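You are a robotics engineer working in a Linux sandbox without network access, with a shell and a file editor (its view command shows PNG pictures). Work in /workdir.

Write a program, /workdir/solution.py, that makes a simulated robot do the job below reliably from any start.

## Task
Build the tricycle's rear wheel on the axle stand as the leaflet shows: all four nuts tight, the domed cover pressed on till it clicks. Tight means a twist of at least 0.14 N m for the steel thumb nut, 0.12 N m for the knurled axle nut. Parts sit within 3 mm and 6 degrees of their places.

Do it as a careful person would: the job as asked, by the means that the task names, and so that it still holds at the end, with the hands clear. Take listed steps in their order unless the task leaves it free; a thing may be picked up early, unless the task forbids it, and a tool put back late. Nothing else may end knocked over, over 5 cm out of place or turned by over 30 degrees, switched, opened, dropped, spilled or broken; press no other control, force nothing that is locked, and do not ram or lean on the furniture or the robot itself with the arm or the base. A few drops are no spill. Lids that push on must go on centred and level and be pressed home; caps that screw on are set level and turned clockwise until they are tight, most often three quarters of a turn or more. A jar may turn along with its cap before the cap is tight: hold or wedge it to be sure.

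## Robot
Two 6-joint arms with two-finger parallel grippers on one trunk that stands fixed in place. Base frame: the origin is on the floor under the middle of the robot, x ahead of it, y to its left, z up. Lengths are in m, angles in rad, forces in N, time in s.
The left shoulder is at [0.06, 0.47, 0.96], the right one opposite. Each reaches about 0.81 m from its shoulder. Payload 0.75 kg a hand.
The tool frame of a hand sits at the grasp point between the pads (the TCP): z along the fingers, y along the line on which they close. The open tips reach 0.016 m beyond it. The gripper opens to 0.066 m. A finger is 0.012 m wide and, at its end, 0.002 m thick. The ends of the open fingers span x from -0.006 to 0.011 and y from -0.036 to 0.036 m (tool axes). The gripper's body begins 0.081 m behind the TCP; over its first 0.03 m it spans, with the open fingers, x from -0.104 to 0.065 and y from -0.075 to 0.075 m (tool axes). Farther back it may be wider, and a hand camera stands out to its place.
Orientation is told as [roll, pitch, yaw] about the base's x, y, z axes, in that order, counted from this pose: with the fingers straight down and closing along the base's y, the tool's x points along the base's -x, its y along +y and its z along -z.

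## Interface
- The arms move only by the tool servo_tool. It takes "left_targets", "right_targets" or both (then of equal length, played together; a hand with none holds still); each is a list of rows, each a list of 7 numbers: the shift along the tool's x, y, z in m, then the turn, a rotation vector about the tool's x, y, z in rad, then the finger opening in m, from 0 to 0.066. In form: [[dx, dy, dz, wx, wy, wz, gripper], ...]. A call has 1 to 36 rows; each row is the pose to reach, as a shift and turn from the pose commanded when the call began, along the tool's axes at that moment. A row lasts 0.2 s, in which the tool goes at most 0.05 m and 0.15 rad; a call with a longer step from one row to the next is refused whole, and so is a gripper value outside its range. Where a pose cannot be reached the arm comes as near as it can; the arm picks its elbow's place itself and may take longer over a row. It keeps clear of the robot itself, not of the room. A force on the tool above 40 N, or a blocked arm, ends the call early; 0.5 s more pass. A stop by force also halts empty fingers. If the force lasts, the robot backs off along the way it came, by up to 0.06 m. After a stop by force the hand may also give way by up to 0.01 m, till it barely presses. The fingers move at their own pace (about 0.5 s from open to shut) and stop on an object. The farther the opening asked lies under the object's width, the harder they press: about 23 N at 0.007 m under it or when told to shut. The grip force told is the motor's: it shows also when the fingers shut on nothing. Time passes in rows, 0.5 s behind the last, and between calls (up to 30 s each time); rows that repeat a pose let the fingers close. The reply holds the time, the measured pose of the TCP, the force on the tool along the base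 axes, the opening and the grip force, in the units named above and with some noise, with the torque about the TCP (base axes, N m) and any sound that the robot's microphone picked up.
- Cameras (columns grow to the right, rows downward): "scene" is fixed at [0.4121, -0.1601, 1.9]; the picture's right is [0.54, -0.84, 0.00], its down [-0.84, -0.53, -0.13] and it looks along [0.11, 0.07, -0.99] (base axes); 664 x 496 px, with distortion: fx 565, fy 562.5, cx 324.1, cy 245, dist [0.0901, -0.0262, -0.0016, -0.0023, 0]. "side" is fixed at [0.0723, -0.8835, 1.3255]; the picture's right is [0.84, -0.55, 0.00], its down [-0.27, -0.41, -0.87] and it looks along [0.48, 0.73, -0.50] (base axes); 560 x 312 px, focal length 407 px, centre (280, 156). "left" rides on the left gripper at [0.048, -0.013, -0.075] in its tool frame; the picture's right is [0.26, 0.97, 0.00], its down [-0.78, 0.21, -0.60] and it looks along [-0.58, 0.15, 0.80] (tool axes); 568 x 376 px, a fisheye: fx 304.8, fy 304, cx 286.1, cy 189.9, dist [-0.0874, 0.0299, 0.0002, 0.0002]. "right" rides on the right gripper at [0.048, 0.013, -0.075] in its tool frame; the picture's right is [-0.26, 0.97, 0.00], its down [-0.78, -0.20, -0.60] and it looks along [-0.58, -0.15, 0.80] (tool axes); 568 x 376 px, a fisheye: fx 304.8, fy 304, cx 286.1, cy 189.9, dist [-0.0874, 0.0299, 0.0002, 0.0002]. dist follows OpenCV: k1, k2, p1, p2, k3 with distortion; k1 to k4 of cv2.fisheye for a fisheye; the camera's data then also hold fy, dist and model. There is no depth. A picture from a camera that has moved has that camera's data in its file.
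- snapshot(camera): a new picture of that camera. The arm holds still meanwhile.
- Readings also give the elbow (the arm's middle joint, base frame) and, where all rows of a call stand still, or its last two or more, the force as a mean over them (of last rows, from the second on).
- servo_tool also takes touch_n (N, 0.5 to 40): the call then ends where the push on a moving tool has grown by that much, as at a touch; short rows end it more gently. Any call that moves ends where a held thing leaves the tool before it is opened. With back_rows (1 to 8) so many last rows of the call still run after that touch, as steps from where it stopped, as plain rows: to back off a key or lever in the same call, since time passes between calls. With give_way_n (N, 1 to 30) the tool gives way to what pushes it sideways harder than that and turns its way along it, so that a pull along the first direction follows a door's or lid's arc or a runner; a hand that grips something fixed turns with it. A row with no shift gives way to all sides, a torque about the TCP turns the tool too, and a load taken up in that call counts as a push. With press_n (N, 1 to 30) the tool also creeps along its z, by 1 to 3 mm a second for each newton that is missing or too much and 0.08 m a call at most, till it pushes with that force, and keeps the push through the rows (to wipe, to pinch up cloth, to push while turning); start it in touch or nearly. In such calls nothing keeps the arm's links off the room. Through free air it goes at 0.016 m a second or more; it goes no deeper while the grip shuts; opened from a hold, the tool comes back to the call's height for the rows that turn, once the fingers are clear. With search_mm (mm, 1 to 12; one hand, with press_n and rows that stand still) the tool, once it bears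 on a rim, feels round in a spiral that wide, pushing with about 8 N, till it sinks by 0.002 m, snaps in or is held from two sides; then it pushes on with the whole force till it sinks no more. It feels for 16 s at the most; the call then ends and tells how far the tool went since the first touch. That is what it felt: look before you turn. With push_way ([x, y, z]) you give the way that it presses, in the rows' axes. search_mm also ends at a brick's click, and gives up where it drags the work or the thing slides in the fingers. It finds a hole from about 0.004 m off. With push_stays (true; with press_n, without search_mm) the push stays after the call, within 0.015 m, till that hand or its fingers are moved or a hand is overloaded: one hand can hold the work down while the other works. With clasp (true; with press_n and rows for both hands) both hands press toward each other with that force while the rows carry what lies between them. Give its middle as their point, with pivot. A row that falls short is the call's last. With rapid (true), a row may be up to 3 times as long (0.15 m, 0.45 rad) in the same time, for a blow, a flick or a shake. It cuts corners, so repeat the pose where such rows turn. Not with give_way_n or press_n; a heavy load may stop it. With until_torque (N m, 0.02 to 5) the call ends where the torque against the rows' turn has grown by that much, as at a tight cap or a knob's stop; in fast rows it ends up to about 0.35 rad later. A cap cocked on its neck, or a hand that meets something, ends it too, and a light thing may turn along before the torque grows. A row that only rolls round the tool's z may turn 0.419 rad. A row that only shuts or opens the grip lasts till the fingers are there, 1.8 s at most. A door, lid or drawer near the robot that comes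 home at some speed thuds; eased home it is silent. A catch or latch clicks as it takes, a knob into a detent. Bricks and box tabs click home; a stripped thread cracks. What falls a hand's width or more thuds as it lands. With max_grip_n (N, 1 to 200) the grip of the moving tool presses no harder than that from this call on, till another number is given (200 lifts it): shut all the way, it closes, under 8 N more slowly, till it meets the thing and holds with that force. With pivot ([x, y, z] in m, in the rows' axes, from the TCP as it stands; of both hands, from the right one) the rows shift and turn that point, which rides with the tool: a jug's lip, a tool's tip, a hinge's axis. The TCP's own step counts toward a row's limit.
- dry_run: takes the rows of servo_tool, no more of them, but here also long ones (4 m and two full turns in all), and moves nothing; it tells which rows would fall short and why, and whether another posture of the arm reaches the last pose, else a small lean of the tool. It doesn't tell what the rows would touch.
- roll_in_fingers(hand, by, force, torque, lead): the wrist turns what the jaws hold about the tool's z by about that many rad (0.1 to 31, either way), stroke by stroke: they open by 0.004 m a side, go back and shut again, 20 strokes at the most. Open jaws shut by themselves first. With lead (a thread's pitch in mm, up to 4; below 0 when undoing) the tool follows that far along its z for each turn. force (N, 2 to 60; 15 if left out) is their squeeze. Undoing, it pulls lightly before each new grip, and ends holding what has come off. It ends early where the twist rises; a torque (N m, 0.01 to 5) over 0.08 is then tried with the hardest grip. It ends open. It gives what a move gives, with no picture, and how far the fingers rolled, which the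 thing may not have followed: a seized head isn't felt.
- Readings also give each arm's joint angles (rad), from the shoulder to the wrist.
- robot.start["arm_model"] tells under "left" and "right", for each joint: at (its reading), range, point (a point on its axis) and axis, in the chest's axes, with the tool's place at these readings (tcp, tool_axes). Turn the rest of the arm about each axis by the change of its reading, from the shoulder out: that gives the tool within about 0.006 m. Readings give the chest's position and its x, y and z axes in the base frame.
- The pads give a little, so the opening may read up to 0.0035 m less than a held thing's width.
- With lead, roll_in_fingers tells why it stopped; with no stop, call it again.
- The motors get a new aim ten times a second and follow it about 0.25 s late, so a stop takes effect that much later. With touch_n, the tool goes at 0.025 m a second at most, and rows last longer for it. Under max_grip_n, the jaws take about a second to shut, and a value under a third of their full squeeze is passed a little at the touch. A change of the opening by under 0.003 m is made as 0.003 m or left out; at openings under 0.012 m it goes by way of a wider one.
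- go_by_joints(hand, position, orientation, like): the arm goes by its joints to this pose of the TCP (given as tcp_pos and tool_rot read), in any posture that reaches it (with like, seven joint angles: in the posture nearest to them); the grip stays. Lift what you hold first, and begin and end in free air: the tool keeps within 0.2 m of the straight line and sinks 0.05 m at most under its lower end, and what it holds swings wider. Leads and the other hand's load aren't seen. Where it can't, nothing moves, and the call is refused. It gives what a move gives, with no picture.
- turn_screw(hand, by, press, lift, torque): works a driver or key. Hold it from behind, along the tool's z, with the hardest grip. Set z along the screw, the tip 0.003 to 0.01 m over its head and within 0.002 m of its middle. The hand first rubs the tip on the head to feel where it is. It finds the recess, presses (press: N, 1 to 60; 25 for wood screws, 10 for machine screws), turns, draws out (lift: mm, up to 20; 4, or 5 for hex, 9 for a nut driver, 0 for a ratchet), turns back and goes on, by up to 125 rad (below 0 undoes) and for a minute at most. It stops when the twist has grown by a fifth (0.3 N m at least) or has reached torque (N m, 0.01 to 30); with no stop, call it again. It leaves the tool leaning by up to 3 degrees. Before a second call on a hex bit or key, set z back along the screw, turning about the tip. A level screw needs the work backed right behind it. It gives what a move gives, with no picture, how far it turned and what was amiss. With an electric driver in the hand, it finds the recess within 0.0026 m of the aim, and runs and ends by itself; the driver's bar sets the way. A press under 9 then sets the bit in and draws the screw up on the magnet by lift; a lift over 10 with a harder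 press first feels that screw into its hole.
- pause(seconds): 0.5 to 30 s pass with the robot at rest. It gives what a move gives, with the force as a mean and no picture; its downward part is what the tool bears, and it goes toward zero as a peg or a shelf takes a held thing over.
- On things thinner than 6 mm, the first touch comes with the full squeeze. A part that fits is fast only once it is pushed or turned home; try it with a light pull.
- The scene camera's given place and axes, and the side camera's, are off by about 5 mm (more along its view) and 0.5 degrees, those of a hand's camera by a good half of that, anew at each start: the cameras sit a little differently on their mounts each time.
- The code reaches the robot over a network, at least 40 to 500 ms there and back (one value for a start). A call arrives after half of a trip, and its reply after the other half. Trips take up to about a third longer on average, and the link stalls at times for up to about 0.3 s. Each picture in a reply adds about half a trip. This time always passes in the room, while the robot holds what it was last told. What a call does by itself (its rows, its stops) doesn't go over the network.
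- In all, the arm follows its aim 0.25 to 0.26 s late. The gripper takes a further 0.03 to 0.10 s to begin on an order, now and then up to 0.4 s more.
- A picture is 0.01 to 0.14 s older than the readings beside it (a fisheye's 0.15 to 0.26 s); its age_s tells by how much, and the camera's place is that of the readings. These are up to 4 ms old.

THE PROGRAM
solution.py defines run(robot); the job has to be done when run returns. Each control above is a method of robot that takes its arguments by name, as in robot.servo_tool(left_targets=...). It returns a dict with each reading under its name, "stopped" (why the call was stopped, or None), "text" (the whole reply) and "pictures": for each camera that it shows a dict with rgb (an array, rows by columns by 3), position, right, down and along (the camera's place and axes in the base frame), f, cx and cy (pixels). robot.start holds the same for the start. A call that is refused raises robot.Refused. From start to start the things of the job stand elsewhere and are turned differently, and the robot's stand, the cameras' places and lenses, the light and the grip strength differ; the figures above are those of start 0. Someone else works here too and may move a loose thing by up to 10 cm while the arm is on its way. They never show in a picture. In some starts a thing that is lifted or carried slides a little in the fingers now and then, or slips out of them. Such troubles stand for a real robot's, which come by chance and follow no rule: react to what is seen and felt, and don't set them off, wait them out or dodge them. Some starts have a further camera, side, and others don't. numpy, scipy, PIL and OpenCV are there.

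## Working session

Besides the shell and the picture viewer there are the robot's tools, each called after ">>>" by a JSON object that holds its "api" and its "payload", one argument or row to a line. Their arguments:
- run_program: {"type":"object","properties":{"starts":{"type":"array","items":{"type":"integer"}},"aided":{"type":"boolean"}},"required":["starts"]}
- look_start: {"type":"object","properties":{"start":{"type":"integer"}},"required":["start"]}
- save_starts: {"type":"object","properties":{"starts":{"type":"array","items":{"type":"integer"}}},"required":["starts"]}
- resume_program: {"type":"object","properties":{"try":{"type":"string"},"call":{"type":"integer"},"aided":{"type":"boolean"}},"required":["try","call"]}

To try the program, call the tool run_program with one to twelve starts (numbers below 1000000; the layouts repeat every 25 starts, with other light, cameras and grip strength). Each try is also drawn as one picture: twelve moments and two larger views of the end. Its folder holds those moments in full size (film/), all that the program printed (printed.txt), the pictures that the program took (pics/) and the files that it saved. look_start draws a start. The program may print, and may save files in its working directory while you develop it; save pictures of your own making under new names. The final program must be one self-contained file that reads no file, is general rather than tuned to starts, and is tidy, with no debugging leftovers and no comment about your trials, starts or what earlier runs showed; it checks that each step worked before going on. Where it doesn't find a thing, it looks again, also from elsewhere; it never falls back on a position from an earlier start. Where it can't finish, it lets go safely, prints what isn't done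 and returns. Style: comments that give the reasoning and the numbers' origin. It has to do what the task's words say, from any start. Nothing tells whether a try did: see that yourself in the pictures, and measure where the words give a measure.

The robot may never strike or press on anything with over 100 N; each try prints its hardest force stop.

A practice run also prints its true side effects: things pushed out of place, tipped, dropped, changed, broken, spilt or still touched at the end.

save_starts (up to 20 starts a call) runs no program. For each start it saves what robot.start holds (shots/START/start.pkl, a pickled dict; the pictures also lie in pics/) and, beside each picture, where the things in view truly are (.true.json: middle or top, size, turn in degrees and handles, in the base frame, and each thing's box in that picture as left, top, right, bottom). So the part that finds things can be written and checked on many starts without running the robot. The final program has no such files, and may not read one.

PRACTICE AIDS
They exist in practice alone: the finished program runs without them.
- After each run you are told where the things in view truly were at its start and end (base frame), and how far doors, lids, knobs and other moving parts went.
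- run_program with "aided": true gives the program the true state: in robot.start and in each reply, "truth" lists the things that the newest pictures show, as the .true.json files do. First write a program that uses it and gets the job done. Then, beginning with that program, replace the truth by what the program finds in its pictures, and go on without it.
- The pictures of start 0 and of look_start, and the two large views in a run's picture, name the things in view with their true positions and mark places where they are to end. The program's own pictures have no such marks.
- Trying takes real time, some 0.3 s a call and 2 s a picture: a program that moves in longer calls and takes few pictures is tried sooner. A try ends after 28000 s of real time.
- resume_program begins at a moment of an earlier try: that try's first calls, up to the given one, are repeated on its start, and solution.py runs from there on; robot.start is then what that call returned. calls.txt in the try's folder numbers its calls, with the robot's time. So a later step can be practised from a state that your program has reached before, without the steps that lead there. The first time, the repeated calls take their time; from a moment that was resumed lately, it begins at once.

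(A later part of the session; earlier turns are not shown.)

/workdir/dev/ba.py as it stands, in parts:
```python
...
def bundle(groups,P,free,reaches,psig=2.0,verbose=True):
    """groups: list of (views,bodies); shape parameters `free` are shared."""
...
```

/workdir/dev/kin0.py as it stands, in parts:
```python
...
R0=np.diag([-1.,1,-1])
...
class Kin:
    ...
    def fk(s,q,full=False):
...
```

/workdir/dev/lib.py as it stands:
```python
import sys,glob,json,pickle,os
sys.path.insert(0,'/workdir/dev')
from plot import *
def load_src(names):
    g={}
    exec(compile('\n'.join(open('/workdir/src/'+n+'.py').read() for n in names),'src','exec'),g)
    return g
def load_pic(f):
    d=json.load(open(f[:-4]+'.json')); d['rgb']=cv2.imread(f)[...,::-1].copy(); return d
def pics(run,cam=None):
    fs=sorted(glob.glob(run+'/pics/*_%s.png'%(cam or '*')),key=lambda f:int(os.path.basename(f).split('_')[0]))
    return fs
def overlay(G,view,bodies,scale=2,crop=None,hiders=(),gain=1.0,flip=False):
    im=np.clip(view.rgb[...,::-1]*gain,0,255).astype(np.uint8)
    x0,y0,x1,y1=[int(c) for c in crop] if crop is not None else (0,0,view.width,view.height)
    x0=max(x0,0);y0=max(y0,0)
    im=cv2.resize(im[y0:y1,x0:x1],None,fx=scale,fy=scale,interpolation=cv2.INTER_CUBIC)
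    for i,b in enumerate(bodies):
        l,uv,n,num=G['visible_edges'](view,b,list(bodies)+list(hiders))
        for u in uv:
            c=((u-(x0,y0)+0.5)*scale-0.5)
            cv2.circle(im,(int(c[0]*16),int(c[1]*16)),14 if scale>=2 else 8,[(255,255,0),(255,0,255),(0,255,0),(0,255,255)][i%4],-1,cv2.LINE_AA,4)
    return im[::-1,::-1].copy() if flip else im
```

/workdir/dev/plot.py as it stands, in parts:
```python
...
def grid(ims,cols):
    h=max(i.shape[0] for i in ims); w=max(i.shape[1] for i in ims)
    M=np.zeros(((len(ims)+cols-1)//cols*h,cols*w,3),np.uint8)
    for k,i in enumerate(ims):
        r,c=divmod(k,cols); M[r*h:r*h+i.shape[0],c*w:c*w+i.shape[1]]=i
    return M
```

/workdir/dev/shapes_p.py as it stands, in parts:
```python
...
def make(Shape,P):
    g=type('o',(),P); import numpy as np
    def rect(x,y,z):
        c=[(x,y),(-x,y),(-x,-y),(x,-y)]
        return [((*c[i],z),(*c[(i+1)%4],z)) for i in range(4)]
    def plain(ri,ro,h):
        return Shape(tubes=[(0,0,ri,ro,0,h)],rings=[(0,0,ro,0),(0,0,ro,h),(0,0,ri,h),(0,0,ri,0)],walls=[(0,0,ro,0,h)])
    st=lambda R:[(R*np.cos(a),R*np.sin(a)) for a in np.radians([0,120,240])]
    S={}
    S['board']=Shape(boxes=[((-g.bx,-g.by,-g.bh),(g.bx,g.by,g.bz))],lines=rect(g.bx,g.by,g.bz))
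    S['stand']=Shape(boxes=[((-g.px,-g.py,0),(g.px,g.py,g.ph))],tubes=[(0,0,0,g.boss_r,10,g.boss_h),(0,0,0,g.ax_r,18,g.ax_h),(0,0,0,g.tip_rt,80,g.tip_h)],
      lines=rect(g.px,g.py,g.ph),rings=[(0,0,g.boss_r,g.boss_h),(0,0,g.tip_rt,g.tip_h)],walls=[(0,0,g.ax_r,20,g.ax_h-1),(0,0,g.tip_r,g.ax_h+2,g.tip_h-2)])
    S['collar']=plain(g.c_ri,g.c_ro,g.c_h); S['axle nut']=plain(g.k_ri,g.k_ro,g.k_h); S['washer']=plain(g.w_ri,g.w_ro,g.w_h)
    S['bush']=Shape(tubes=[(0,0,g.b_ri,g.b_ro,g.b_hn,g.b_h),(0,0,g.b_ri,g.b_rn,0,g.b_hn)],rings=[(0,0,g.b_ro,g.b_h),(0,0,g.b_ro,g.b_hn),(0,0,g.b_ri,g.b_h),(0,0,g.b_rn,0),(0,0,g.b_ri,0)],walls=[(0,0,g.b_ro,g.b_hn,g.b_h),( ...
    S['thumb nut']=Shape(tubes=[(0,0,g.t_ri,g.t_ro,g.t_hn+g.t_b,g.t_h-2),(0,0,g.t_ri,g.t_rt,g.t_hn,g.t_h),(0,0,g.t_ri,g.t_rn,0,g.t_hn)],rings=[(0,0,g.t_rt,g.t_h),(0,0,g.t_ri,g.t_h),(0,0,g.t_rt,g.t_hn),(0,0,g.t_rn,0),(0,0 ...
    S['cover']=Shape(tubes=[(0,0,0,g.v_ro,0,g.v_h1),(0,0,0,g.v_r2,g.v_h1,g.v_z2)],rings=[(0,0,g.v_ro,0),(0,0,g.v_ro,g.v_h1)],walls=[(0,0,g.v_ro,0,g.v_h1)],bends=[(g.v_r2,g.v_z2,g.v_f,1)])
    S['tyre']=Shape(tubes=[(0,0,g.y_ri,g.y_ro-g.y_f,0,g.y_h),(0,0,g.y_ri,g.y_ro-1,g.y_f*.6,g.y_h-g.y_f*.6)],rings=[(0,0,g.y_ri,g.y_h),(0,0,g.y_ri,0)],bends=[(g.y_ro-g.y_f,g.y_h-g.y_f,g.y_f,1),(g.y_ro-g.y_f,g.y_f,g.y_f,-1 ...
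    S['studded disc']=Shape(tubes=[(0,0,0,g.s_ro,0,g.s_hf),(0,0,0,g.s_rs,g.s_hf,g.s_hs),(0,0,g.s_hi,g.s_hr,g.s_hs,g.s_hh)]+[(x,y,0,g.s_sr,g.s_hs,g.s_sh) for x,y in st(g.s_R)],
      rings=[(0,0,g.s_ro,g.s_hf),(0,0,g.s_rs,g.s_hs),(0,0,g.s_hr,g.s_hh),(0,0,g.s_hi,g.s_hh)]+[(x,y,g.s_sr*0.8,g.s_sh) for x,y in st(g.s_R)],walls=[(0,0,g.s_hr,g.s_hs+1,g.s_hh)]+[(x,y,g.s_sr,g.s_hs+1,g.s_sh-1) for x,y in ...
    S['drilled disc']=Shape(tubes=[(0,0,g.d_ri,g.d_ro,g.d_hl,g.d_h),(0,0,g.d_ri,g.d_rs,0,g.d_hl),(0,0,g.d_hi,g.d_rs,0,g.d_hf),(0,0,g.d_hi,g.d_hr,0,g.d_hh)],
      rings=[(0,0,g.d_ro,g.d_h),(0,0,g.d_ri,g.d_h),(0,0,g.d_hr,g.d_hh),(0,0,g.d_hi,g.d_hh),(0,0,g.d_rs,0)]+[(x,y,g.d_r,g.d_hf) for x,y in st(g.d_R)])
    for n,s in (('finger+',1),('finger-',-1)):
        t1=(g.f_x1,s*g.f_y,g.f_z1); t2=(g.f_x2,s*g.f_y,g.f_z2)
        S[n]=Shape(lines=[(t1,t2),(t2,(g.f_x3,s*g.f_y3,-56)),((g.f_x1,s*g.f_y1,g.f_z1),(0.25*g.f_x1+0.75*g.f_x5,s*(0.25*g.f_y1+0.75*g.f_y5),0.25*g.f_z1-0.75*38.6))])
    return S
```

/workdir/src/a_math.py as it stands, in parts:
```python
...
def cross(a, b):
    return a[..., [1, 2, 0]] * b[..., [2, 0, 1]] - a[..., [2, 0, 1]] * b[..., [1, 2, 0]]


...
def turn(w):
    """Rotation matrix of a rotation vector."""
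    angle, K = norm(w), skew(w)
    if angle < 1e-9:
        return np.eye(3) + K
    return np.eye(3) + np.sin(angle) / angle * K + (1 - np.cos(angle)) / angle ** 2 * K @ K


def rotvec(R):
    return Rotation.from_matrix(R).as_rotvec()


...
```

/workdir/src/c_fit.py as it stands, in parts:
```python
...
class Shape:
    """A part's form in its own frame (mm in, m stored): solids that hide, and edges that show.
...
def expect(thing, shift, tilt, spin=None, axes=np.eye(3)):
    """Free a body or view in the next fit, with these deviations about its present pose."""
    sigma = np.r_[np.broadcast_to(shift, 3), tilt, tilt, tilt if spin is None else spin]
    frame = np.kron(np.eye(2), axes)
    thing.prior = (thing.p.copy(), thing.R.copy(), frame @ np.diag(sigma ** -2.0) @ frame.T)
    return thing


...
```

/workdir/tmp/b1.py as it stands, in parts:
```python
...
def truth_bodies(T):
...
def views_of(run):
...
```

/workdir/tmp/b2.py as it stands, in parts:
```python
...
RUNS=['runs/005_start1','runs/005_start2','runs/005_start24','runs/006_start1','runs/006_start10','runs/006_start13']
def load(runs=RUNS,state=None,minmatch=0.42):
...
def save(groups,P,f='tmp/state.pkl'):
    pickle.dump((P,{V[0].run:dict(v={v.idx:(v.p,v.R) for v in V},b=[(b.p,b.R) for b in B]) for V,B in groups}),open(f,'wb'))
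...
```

View /workdir/tmp/p2.png

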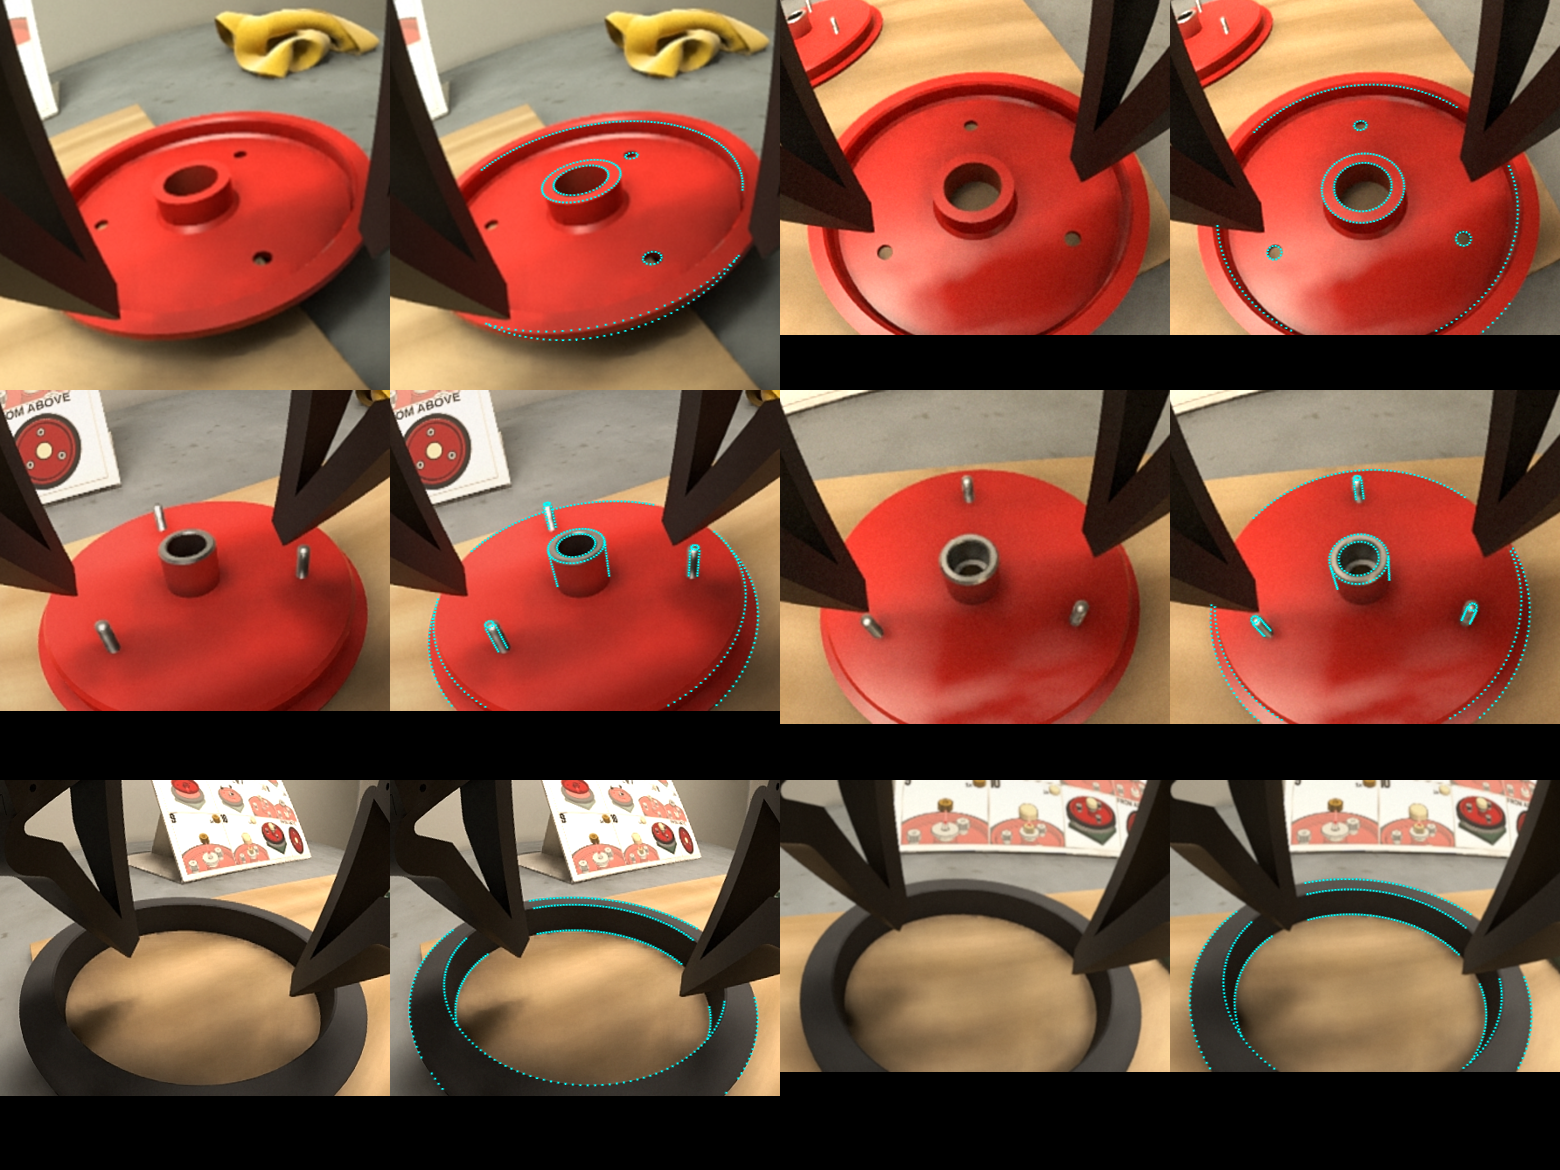

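View /workdir/tmp/p.png

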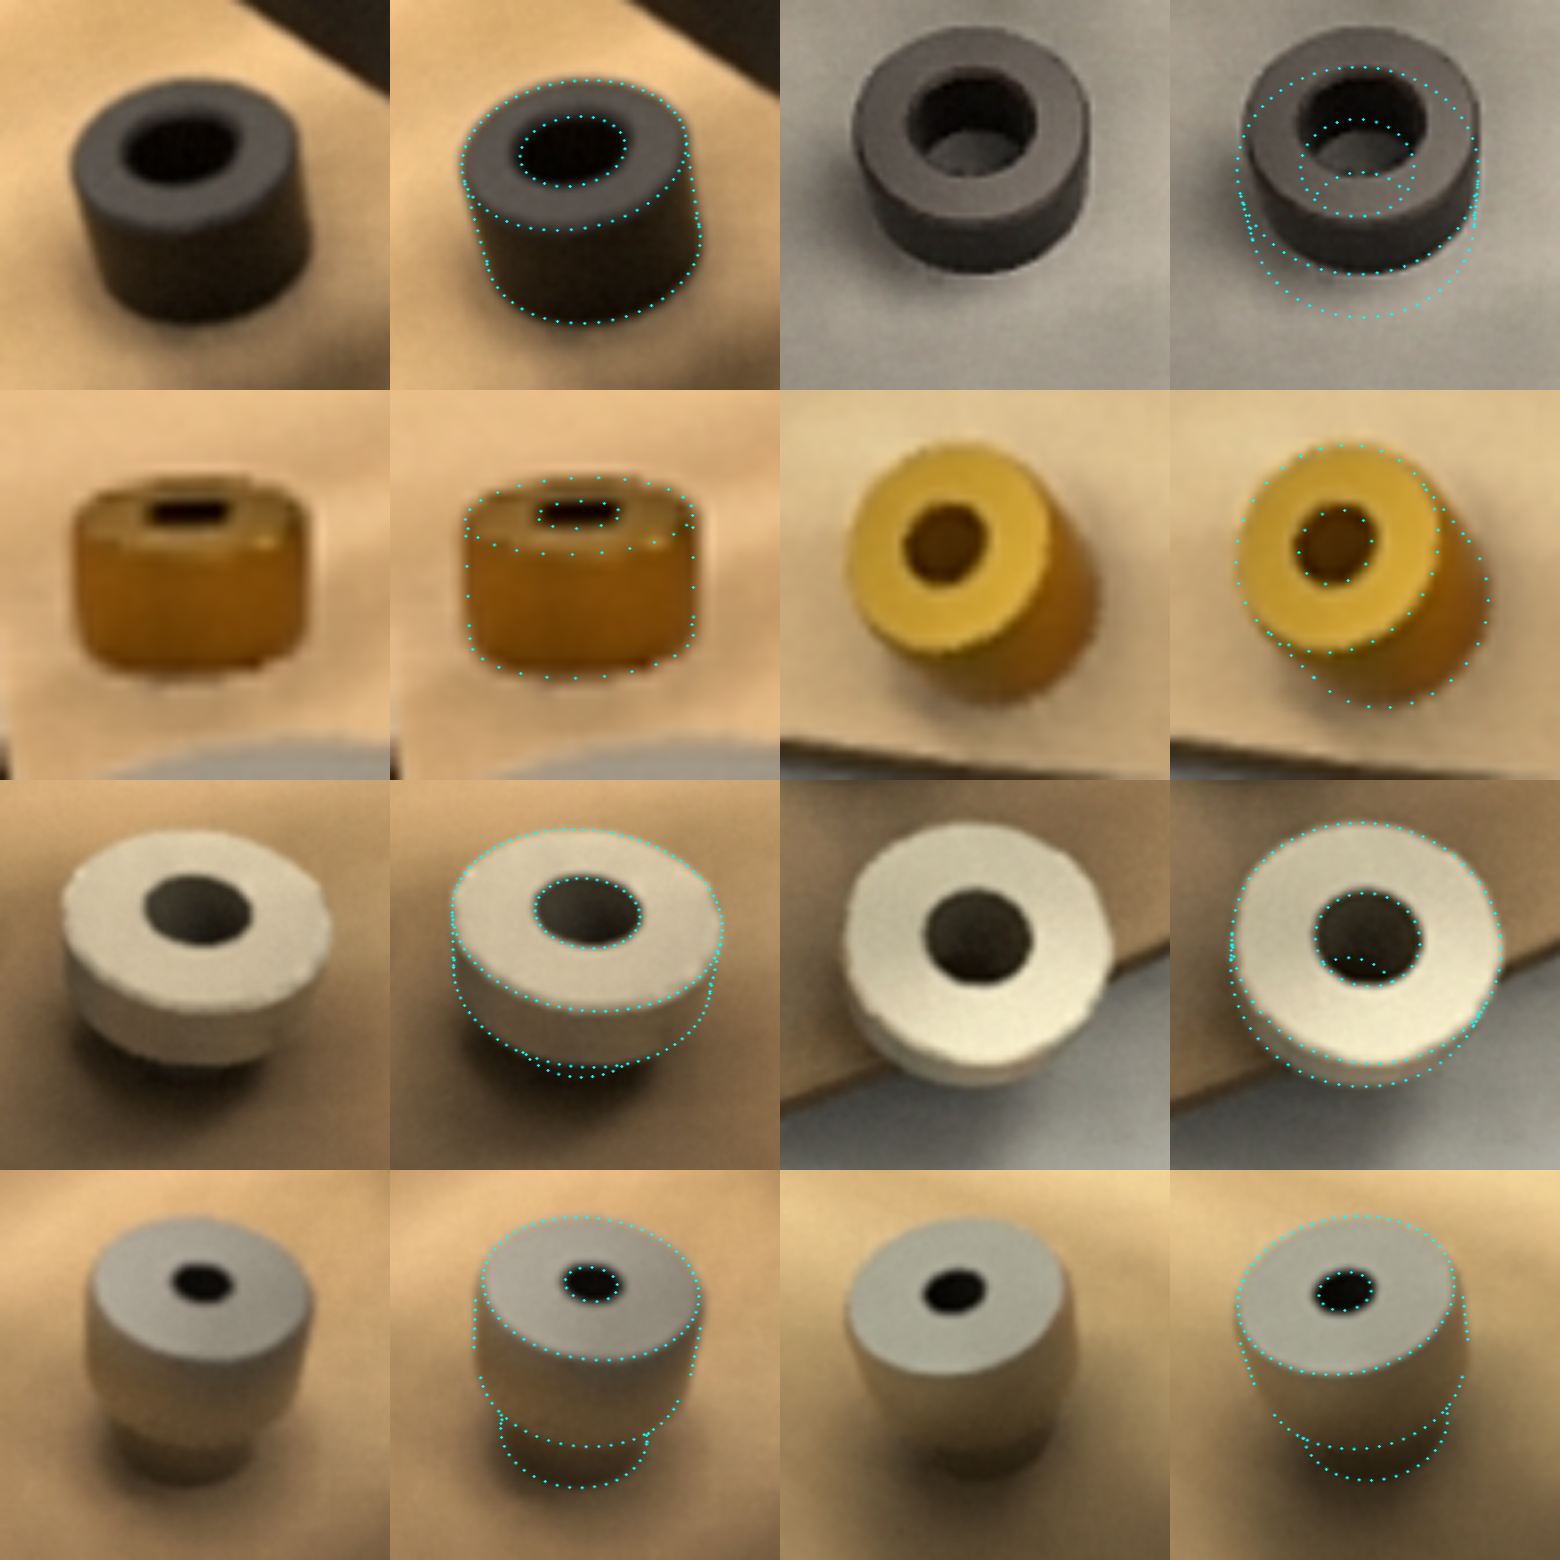

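```bash
cd /workdir; python3 - <<'E'
import re
s=open('dev/shapes_p.py').read()
s=s.replace("rings=[(0,0,g.y_ri,g.y_h),(0,0,g.y_ri,0)],bends=[(g.y_ro-g.y_f,g.y_h-g.y_f,g.y_f,1),(g.y_ro-g.y_f,g.y_f,g.y_f,-1)])","rings=[(0,0,g.y_ri,g.y_h),(0,0,g.y_rb,g.y_hb)],bends=[(g.y_ro-g.y_f,g.y_zt,g.y_f,1),(g.y_ro-g.y_f,g.y_zb,g.y_f,-1)])")
s=s.replace("S['tyre']=Shape(tubes=[(0,0,g.y_ri,g.y_ro-g.y_f,0,g.y_h),(0,0,g.y_ri,g.y_ro-1,g.y_f*.6,g.y_h-g.y_f*.6)]","S['tyre']=Shape(tubes=[(0,0,max(g.y_ri,g.y_rb),g.y_ro-9,g.y_hb,g.y_h),(0,0,max(g.y_ri,g.y_rb),g.y_ro-2,8,14)]")
s=s.replace("y_f=8,","y_f=8,y_rb=66.6,y_hb=0.5,y_zt=14,y_zb=7,")
s=s.replace("(0,0,g.d_ri,g.d_ro,g.d_hl,g.d_h),(0,0,g.d_ri,g.d_rs,0,g.d_hl)","(0,0,g.d_ri,g.d_ro,g.d_h-2,g.d_h),(0,0,g.d_ri,g.d_rs,0,g.d_h-2)")
s=s.replace("(0,0,g.d_hi,g.d_hh),(0,0,g.d_rs,0)]","(0,0,g.d_hi,g.d_hh),(0,0,g.d_ro,g.d_hl)]")
open('dev/shapes_p.py','w').write(s)
E
cat > tmp/b4.py <<'E'
import sys; sys.path.insert(0,'dev'); sys.path.insert(0,'tmp')
from b2 import *
P,state=pickle.load(open('tmp/state.pkl','rb')); P={**shapes_p.P0,**P}
P.update(bz=0,ph=14.7,boss_r=13,boss_h=22,tip_h=92.7,c_h=11.7,s_hh=31.7,s_hs=12.4,s_hf=2,s_sh=28.2,d_h=13.8,d_hl=11.8,d_hf=3,d_hh=15.9,y_h=20.7,y_zt=14.3,y_zb=7,b_h=18,b_hn=10,t_h=20,k_h=12)
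SHAPES.update(shapes_p.make(Shape,P))
groups=load(state=state)
G2=[]
for V,B in groups:
    pri=[b.prior for b in B]
    for b in B: b.prior=None; b.p[2]=b.truth[2]
    keep=[]
    for v in V:
        v.p=v.p+[0,0,0.0008]; fit([v],B,(3,2,1.5))
        worst=min([b.match for b in B if b.seen>40 and b.kind not in('board','cover')]+[1])
        if v.match>0.62 and worst>0.45 and np.sqrt(np.diag(v.cov)[:3]).max()<0.0008: keep.append(v)
    print(V[0].run,len(V),len(keep))
    for b,p in zip(B,pri): b.prior=p
    G2.append((keep,B))
free=[k for k in P if not k.startswith('f_') and k not in('bz',)]
P,stat=bundle(G2,P,free,(3,2,2,1.5,1.5))
save(G2,P,'tmp/state2.pkl')
for V,B in G2: print(' '.join('%s%s'%(b.kind[:4],((b.p-b.truth)*1e3).round(1)) for b in B))
E
python3 tmp/b4.py
```

```text
runs/005_start1 36 36
runs/005_start2 36 35
runs/005_start24 36 36
runs/006_start1 36 33
runs/006_start10 31 25
runs/006_start13 30 20
reach 3 match 0.779 max dP 1.57
reach 2 match 0.799 max dP 0.23
reach 2 match 0.801 max dP 0.21
reach 1.5 match 0.802 max dP 0.21
reach 1.5 match 0.803 max dP 0.15
bx=159.51(0.05)  by=389.86(0.11)  bh=9.00(2.00)  px=49.54(0.02)  py=64.76(0.02)  ph=14.21(0.10)  pf=1.00(2.00)  boss_r=13.12(0.02)  boss_h=22.24(0.10)  ax_r=4.78(0.01)  ax_h=80.00(2.00)  tip_r=3.87(0.02)  tip_rt=2.86(0.03)  tip_h=92.41(0.11)  c_ro=10.66(0.02)  c_ri=4.79(0.05)  c_h=10.75(0.06)  k_ro=10.28(0.05)  k_ri=3.69(0.08)  k_h=11.63(0.10)  w_ro=19.58(0.02)  w_ri=5.56(0.03)  w_h=4.98(0.04)  b_ro=13.00(0.02)  b_rn=6.64(0.11)  b_ri=4.92(0.04)  b_hn=9.56(0.12)  b_h=17.55(0.11)  t_ro=9.88(0.02)  t_rt=9.29(0.01)  t_rn=7.01(0.03)  t_ri=2.25(0.02)  t_hn=8.86(0.06)  t_h=19.86(0.05)  t_b=2.00(2.00)  v_ro=19.01(0.02)  v_h1=13.50(0.05)  v_r2=10.38(0.35)  v_z2=12.53(0.29)  v_f=8.24(0.44)  y_ri=66.56(0.02)  y_h=20.43(0.11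)  y_ro=85.95(0.04)  y_f=6.73(0.13)  y_rb=66.98(0.04)  y_hb=0.52(0.11)  y_zt=13.74(0.14)  y_zb=6.68(0.14)  s_ro=73.09(0.03)  s_hf=0.92(0.12)  s_rs=65.59(0.03)  s_hs=11.67(0.12)  s_hr=10.81(0.02)  s_hh=31.05(0.12)  s_hi=7.01(0.03)  s_R=44.18(0.03)  s_sr=1.66(0.02)  s_sh=27.48(0.13)  d_ro=73.17(0.06)  d_h=13.19(0.15)  d_ri=63.12(0.06)  d_hf=2.39(0.16)  d_hr=16.10(0.03)  d_hh=15.40(0.16)  d_hi=11.24(0.03)  d_R=44.07(0.06)  d_r=3.35(0.03)  d_rs=66.70(2.00)  d_hl=12.35(0.17)
stan[ 0.  -0.2  0. ] boar[-0.2 -0.1 -0.3] coll[-0.1  0.5  0.2] stud[-0.2 -0.  -0.1] tyre[ 0.2  0.  -0.1] dril[-0.   0.3 -0.1] bush[0.  0.1 0. ] wash[-0.1 -0.1 -0.1] thum[-0.  -0.2  0.1] thum[ 0.  -0.2  0.1] thum[0.4 0.1 0. ] cove[-0.  -0.1  0.1]
stan[ 0.  -0.2  0. ] boar[-0.3 -0.1 -0.2] coll[-0.2  0.2  0.1] stud[-0.  -0.3 -0.1] tyre[ 0.1  0.3 -0.1] bush[0.  0.2 0.1] wash[-0.  -0.1 -0.1] thum[ 0.1 -0.1  0.1] thum[ 0.1 -0.   0.2] thum[ 0.   0.1 -0.2] cove[-0.1 -0.1  0.2]
stan[-0.  -0.3  0. ] boar[-0.1 -0.3 -0.4] coll[0.1 0.3 0.2] stud[-0.2 -0.1 -0. ] tyre[ 0.   0.1 -0. ] dril[-0.2  0.6 -0.2] bush[-0.   0.1  0.1] wash[-0.1 -0.1 -0.2] thum[-0.1  0.  -0.1] thum[ 0.3 -0.1  0.1] thum[0.3 0.  0. ] axle[-0.1 -0.2  0.4] cove[0.2 0.1 0.1]
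stan[ 0.2 -0.4 -0. ] boar[-0.4  0.4 -0.5] coll[-0.3  0.3  0.4] stud[-0.3 -0.1  0. ] tyre[ 0.6 -0.6  0. ] dril[0.3 0.1 0.1] bush[-0.1  0.6 -0.1] wash[-0.1 -0.  -0.1] thum[ 0.  -0.1  0.1] thum[-0.1 -0.2  0.1] thum[ 0.1  0.3 -0.1] cove[-0.1 -0.3 -0. ]
stan[ 0.1 -0.3  0. ] boar[-0.2  0.3 -0.6] coll[-0.2  0.5  0.4] stud[-0.2 -0.   0. ] tyre[ 0.1 -0.   0.1] dril[0.1 0.  0.3] wash[ 0.1 -0.1 -0.2] thum[-0.2 -0.1 -0.1] thum[0.  0.  0.1] thum[ 0.   0.2 -0.1] axle[ 0.  -0.2  0. ] cove[ 0.1 -0.3  0. ]
stan[ 0.2  0.2 -0.1] boar[-0.2 -0.  -0.4] coll[0.2 0.2 0.1] stud[0.  0.3 0.1] tyre[-0.2 -0.6  0.1] dril[-0.1 -0.  -0.2] bush[ 0.  -0.1  0.1] wash[-0.  -0.1 -0.2] thum[0.  0.1 0.1] thum[0.2 0.1 0.2] cove[-0.1 -0.1  0.1]
```

```bash
cd /workdir; cat > tmp/k1.py <<'E'
import sys; sys.path.insert(0,'dev'); sys.path.insert(0,'tmp')
from b2 import *
from kin0 import Kin
P,state=pickle.load(open('tmp/state2.pkl','rb')); SHAPES.update(shapes_p.make(Shape,P))
data={}
for run in RUNS:
    D,V=views_of(run); C=pickle.load(open(run+'/cal2.pkl','rb')); B=truth_bodies(C['T'])
    for b,(p,R) in zip(B,state[run]['b']): b.p,b.R=p,R
    for i,v in enumerate(V):
        if i not in state[run]['v']: continue
        v.p,v.R=state[run]['v'][i]; expect(v,0.01,0.05); fit([v],B,(1.5,))
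        data.setdefault((run,v.name),dict(k=Kin(D['start'],v.name),rows=[]))['rows'].append(dict(q=v.note['q'],cq=v.note['cq'],tool=v.tool,given=v.given,p=v.p,R=v.R,cov=v.cov,i=i))
pickle.dump(data,open('tmp/kdata.pkl','wb'))
E
python3 tmp/k1.py; cat > tmp/k2.py <<'E'
import sys; sys.path.insert(0,'dev')
from ba import *
from kin0 import Kin
from scipy.optimize import least_squares
data=pickle.load(open('tmp/kdata.pkl','rb'))
def torques(k,q):
    p,R,J,Pj,A=k.fk(q,True)
    # point masses: upper arm, forearm, wrist, hand
    M=[(0.8,(Pj[1]+Pj[2])/2,1),(0.5,(Pj[2]*0.6+Pj[4]*0.4),2),(0.4,Pj[4],3),(0.85,p+R@np.array([0.005,0,-0.11]),5)]
    t=np.zeros(6)
    for m,c,last in M:
        for j in range(last+1): t[j]+=A[j]@np.cross(c-Pj[j],[0,0,-9.81*m])
    return t
def feats(k,r,mode):
    t=torques(k,r['q']); F=[np.eye(6)]
    if 'g' in mode: F.append(np.diag(t)[:,1:5])
    if 'b' in mode: F.append(np.diag(np.tanh(t/0.05))[:,1:5])
    if 'd' in mode: F.append(np.diag(np.tanh((r['cq']-r['q'])/0.002)))
    if 'e' in mode: F.append(np.diag((r['cq']-r['q'])))
    if 'l' in mode: F.append(np.diag(r['q']))
    return np.hstack(F)
def solve(d,mode,show=True):
    k=d['k']; rows=d['rows']; F=[feats(k,r,mode) for r in rows]; n=F[0].shape[1]
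    def res(x,raw=False):
        out=[]
        for r,f in zip(rows,F):
            p,R=k.fk(r['q']+f@x[:n]); p0,R0=r['tool']; cp=R0.T@(r['given'][0]-p0); cR=R0.T@r['given'][1]
            p=p+R@(cp+x[n:n+3]); R=R@turn(x[n+3:n+6])@cR
            if 'B' in mode: 
                Rb=turn(x[n+9:n+12]); p=Rb@(p-k.pt[1])+k.pt[1]+x[n+6:n+9]; R=Rb@R
            e=np.r_[r['p']-p,rotvec(r['R']@R.T)]
            if raw: out.append(np.r_[e[:3]+np.cross(e[3:],R0@[0,0,0]+p0-r['given'][0]),e[3:]]); continue
            C=r['cov']*4+np.diag([0.0003]*3+[0.001]*3)**2
            out.append(np.linalg.solve(np.linalg.cholesky(C),e))
        if raw: return np.array(out)
        return np.r_[np.concatenate(out),x[:n]/0.1,x[n:n+3]/0.003,x[n+3:n+6]/0.006,x[n+6:]/0.005]
    s=least_squares(res,np.zeros(n+12),loss='soft_l1'); e=res(s.x,True)
    print('%-5s'%mode,'cost %.1f'%(s.cost/len(rows)),'tcp mm',e[:,:3].std(0)*1e3,'deg',e[:,3:].std(0)/DEG,(s.x*1e3).round(0) if show else '')
    return e
if __name__=='__main__':
  for key,d in list(data.items())[:int(sys.argv[1])]:
    if len(d['rows'])<15: continue
    print(key,len(d['rows']))
    for mode in sys.argv[2:]: solve(d,mode)
E
python3 tmp/k2.py 12 o g gb gd ge gl gB
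```

```text
('runs/005_start1', 'right') 24
o     cost 7.2 tcp mm [1.13 0.96 1.51] deg [0.1  0.08 0.06] [  4. -26.  33.  19. -64.   7.   5.   1.  -1.   7.  -2.  -0.   0.   0.   0.   0.   0.   0.]
g     cost 4.6 tcp mm [0.98 0.93 0.53] deg [0.14 0.09 0.08] [  3. -53.  40.  21. -63.   5.   3.  -1.   5.  -3.   5.   1.  -1.   7.  -4.  -0.   0.   0.   0.   0.   0.   0.]
gb    cost 4.5 tcp mm [0.93 0.89 0.55] deg [0.16 0.1  0.07] [  3. -26.  18.  20. -54.   5.   3.  -0.  11.  -1. -26.  18.  -1. -10.   5.   1.  -1.   7.  -4.  -0.   0.   0.   0.   0.   0.   0.]
gd    cost 4.4 tcp mm [0.99 0.93 0.53] deg [0.13 0.09 0.07] [  3. -51.  40.  18. -64.   6.   3.  -2.   4.  -1.  -0.   0.  -0.  -3.  -1.  -1.   5.   1.  -1.   7.  -3.  -0.   0.   0.   0.   0.   0.   0.]
ge    cost 4.4 tcp mm [0.96 0.9  0.47] deg [0.15 0.09 0.07] [  3. -50.  37.  21. -63.   6.   3.  -1.   4.  -2. -32.  45.  36.   6. -18. -60.   5.   1.  -1.   7.  -3.  -0.   0.   0.   0.   0.   0.   0.]
gl    cost 3.4 tcp mm [0.64 0.59 0.41] deg [0.17 0.11 0.09] [  3. -10. 113.  20. -61.   5.  -1.  -9.  -1.  -2.  -1. -13. -27.  -2.  -9.   2.   3.   1.  -3.   7.  -6.  -0.   0.   0.   0.   0.   0.   0.]
gB    cost 1.1 tcp mm [0.25 0.26 0.23] deg [0.05 0.05 0.06] [ -6.  17.  -6.  21. -62.  -1.  -1.  -0.   0.  -5.   0.  -0.  -2.   1.  -1.  -0. -13.  -2.   4.  -2.  -3.  -0.]
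('runs/005_start2', 'right') 23
o     cost 1.1 tcp mm [0.21 0.23 0.27] deg [0.07 0.03 0.02] [-24.   6. -11.  60.  26. -43.  -0.  -1.  -1.  -2.  -3.   0.   0.   0.   0.   0.   0.   0.]
g     cost 0.9 tcp mm [0.22 0.22 0.16] deg [0.08 0.02 0.02] [-24.  11.  -6.  60.  26. -42.  -0.  -1.  -5.  -2.   0.  -2.  -1.  -2.  -2.   0.   0.   0.   0.   0.   0.   0.]
gb    cost 0.9 tcp mm [0.21 0.21 0.16] deg [0.08 0.02 0.03] [-24.   6.  -3.  60.  15. -42.  -1.  -1.  -7.  -2.   6.  -3.   1.  11.   0.  -2.  -1.  -2.  -2.   0.   0.   0.   0.   0.   0.   0.]
gd    cost 0.9 tcp mm [0.21 0.22 0.16] deg [0.08 0.02 0.03] [-24.  12.  -5.  33.  26. -42.  -1.  -2.  -5.  -3.  -0.   0.   0. -26.   0.   0.   0.  -1.  -1.  -2.  -1.   0.   0.   0.   0.   0.   0.   0.]
ge    cost 0.8 tcp mm [0.2  0.23 0.16] deg [0.07 0.02 0.02] [ -24.   12.   -6.   58.   26.  -42.   -1.   -1.   -4.   -2.   -7.    9.   11. -109.   34.  -21.    0.   -1.   -1.   -2.   -1.    0.    0.    0.    0.    0.    0.    0.]
gl    cost 0.7 tcp mm [0.18 0.2  0.13] deg [0.07 0.03 0.03] [-20.  -2. -28.  59.  23. -41.   1.   0.  -4.   2.  -5.   0.   8.  -2.   5.  -3.   1.  -2.  -2.  -3.  -1.   0.   0.   0.   0.   0.   0.   0.]
gB    cost 0.3 tcp mm [0.14 0.14 0.13] deg [0.02 0.03 0.02] [-17.  -1.  -2.  60.  26. -37.   0.  -0.  -3.  -3.   1.  -1.  -1.   2.  -3.   0.   5.  -3.  -1.   1.   0.  -0.]
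('runs/005_start24', 'right') 24
o     cost 2.1 tcp mm [0.45 0.36 0.69] deg [0.05 0.07 0.03] [  1. -12.  10.   9. -19. -40.   3.  -1.   1.   0.  -1.  -0.   0.   0.   0.   0.   0.   0.]
g     cost 1.4 tcp mm [0.41 0.36 0.41] deg [0.06 0.06 0.03] [  1. -22.  15.   9. -19. -41.   1.  -1.   5.  -0.   3.  -1.   1.   1.  -2.  -0.   0.   0.   0.   0.   0.   0.]
gb    cost 1.3 tcp mm [0.38 0.33 0.41] deg [0.06 0.07 0.03] [  1. -11.   7.   9. -15. -40.   1.  -1.   8.   1. -11.   7.  -1.  -4.   3.  -1.   1.   1.  -2.  -0.   0.   0.   0.   0.   0.   0.]
gd    cost 1.3 tcp mm [0.4  0.36 0.4 ] deg [0.06 0.06 0.03] [  1. -23.  15.   9. -19. -41.   1.  -1.   6.  -1.   0.  -0.  -0.   0.  -0.  -0.   3.  -1.   1.   1.  -2.  -0.   0.   0.   0.   0.   0.   0.]
ge    cost 1.3 tcp mm [0.39 0.35 0.41] deg [0.06 0.06 0.03] [  1. -22.  15.   9. -19. -40.   1.  -1.   5.  -1.  -3.   1.  10.  13. -33.  -9.   3.  -1.   1.   1.  -2.  -0.   0.   0.   0.   0.   0.   0.]
gl    cost 1.0 tcp mm [0.27 0.26 0.39] deg [0.06 0.06 0.03] [  0.   1.  35.   9. -16. -41.  -1.  -2.   5.  -4.   1.  -0. -11.   1.  -6.   2.   2.  -1.   0.   1.  -2.  -0.   0.   0.   0.   0.   0.   0.]
gB    cost 0.4 tcp mm [0.16 0.14 0.15] deg [0.03 0.03 0.03] [ -3.   1.  -6.   7. -18. -44.  -0.   0.   0.  -1.   1.  -1.  -0.   1.  -0.   0.  -5.  -1.   1.   2.   5.  -0.]
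('runs/006_start1', 'left') 17
o     cost 3.2 tcp mm [0.26 0.65 0.31] deg [0.16 0.08 0.22] [ 4.  1. -3. -6.  7. 20.  1. -0. -1.  9. -3. -0.  0.  0.  0.  0.  0.  0.]
g     cost 3.0 tcp mm [0.21 0.63 0.3 ] deg [0.15 0.08 0.22] [ 4. -5.  4. -5.  6. 20.  1. -2. -5. 14.  1. -0. -0.  8. -2. -0.  0.  0.  0.  0.  0.  0.]
gb    cost 3.0 tcp mm [0.2  0.63 0.3 ] deg [0.15 0.09 0.22] [  4.  -3.   3.  -5.  11.  20.   1.  -3. -13.  27.  -3.   3.   1.  -7.   1.   0.  -0.   8.  -2.  -0.   0.   0.   0.   0.   0.   0.]
gd    cost 2.8 tcp mm [0.26 0.54 0.28] deg [0.13 0.12 0.22] [  4.  -7.   6.  -5.   9.  20.   1.  -3. -10.  18.   0.   1.   0.   1.   3.   1.   1.  -0.  -0.   9.  -2.  -0.   0.   0.   0.   0.   0.   0.]
ge    cost 2.8 tcp mm [0.2  0.59 0.29] deg [0.14 0.09 0.22] [  4.  -5.   4.  -4.   8.  19.   1.  -3.  -7.  17.   2.  37.  -0.  24. 134.  33.   1.   0.  -0.   8.  -2.  -0.   0.   0.   0.   0.   0.   0.]
gl    cost 2.8 tcp mm [0.35 0.44 0.28] deg [0.15 0.08 0.21] [ 2.  9.  1. -6.  6. 20. -2. -1. -2. 11.  3. 16. -0.  3. -1.  1.  1.  0. -0.  9. -2. -1.  0.  0.  0.  0.  0.  0.]
gB    cost 1.5 tcp mm [0.16 0.29 0.23] deg [0.1  0.08 0.2 ] [  2.  -9.   2.  -9.   8.  19.   1.  -3. -10.   2.   0.   0.  -1.   8.  -1.  -0.  -2.  -0.  -1.   1.   7.  -0.]
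('runs/006_start1', 'right') 16
o     cost 10.7 tcp mm [0.81 2.26 0.72] deg [0.25 0.15 0.25] [  3. -12.  20.  20. -60.   9.   4.   1.  -4.   4.  -5.  -0.   0.   0.   0.   0.   0.   0.]
g     cost 9.6 tcp mm [0.58 2.18 0.59] deg [0.24 0.17 0.25] [  3. -11.   8.  20. -63.   9.  -1.   6.  11.  -5.   3.   1.  -3.   4.  -5.  -1.   0.   0.   0.   0.   0.   0.]
gb    cost 9.6 tcp mm [0.58 2.18 0.59] deg [0.24 0.17 0.25] [  3.  -5.   4.  19. -62.   9.  -1.   6.  29.   1.  -5.   4.  -2.  -3.   3.   1.  -3.   4.  -5.  -1.   0.   0.   0.   0.   0.   0.]
gd    cost 8.9 tcp mm [0.52 2.19 0.33] deg [0.23 0.16 0.26] [  2.  -8.  10.  18. -68.  10.  -0.   4.  -3.  22.  -1.   2.   0.   1.  -0.   1.   4.   1.  -4.   2.  -4.  -1.   0.   0.   0.   0.   0.   0.]
ge    cost 8.8 tcp mm [0.58 2.12 0.37] deg [0.23 0.16 0.26] [  3.  -9.   9.  18. -67.  11.  -1.   5.   2.  15. -54. 101.  69. 164.  26. 148.   3.   1.  -4.   3.  -5.  -1.   0.   0.   0.   0.   0.   0.]
gl    cost 7.1 tcp mm [0.91 1.39 0.53] deg [0.23 0.17 0.25] [ -4. -16.  78.  20. -61.   9.  -1.  -5. -11.   9.  11.   5. -16.   5.  -8.   6.   3.   1.  -1.   4.  -2.  -1.   0.   0.   0.   0.   0.   0.]
gB    cost 1.7 tcp mm [0.18 0.44 0.27] deg [0.17 0.11 0.24] [ -7.  -2.  -3.  20. -62.  -1.  -0.   1. -11.   6.   1.  -0.  -3.   1.   3.   0. -11.   0.   0.  -2.   3.  -0.]
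('runs/006_start10', 'right') 18
o     cost 1.5 tcp mm [0.26 0.33 0.22] deg [0.06 0.1  0.24] [-9.  3. -4. 24.  9. -5. -4. -3. -0. -4.  4.  0.  0.  0.  0.  0.  0.  0.]
g     cost 1.3 tcp mm [0.24 0.32 0.23] deg [0.07 0.09 0.22] [ -9.   4.  -5.  23.   8.  -5.  -0.   0. -14.  -3.  -3.  -3.  -0.  -4.   5.   0.   0.   0.   0.   0.   0.   0.]
gb    cost 1.3 tcp mm [0.23 0.33 0.23] deg [0.06 0.09 0.22] [ -9.   2.  -3.  24.   5.  -5.  -0.   0.  -6. -19.   2.  -3.  -1.   6.  -3.  -3.  -0.  -3.   5.   0.   0.   0.   0.   0.   0.   0.]
gd    cost 1.3 tcp mm [0.22 0.31 0.23] deg [0.07 0.1  0.22] [ -9.   4.  -5.  24.   8.  -5.  -0.  -0. -15.  -2.  -0.  -0.  -0.  -0.  -0.  -0.  -3.  -3.  -0.  -4.   5.   0.   0.   0.   0.   0.   0.   0.]
ge    cost 1.3 tcp mm [0.23 0.32 0.23] deg [0.07 0.09 0.22] [ -9.   4.  -6.  23.   8.  -5.  -0.   0. -16.  -2. -27.   3.  -1.   5.   8.  13.  -3.  -3.  -0.  -4.   5.   0.   0.   0.   0.   0.   0.   0.]
gl    cost 1.3 tcp mm [0.26 0.27 0.21] deg [0.07 0.1  0.22] [ -8.   7. -23.  23.   8.  -5.  -1.   3. -11.  -6.  -1.   8.   4.  -1.   1.  -1.  -3.  -3.  -0.  -4.   5.   0.   0.   0.   0.   0.   0.   0.]
gB    cost 1.1 tcp mm [0.23 0.28 0.18] deg [0.06 0.09 0.22] [ -7.   0.  -3.  23.   8.  -3.  -0.   0. -11.  -3.  -3.  -3.   0.  -3.   4.   0.   1.  -1.   0.  -0.   2.  -0.]
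```

```bash
cd /workdir; cat > tmp/f3.py <<'E'
import sys; sys.path.insert(0,'dev')
from ba import *
D=pickle.load(open('runs/006_start10/log.pkl','rb')); last=None; ims=[]
for e in D['log']:
    if e['call']!='snapshot': last=e['rep']; continue
    side=e['note']['side']
    if e['note']['tag']=='fingers' and side=='right':
        im=e['rep']['pictures'][side]['rgb'][...,::-1].astype(np.float32)
        im=(255*(im/255)**0.55).astype(np.uint8)
        ims.append(cv2.resize(im,None,fx=1.4,fy=1.4,interpolation=cv2.INTER_CUBIC)); print(e['note']['width'])
cv2.imwrite('tmp/p.png',grid(ims,2))
E
python3 tmp/f3.py
```

```text
0.0661
0.0399
0.022
0.0
```

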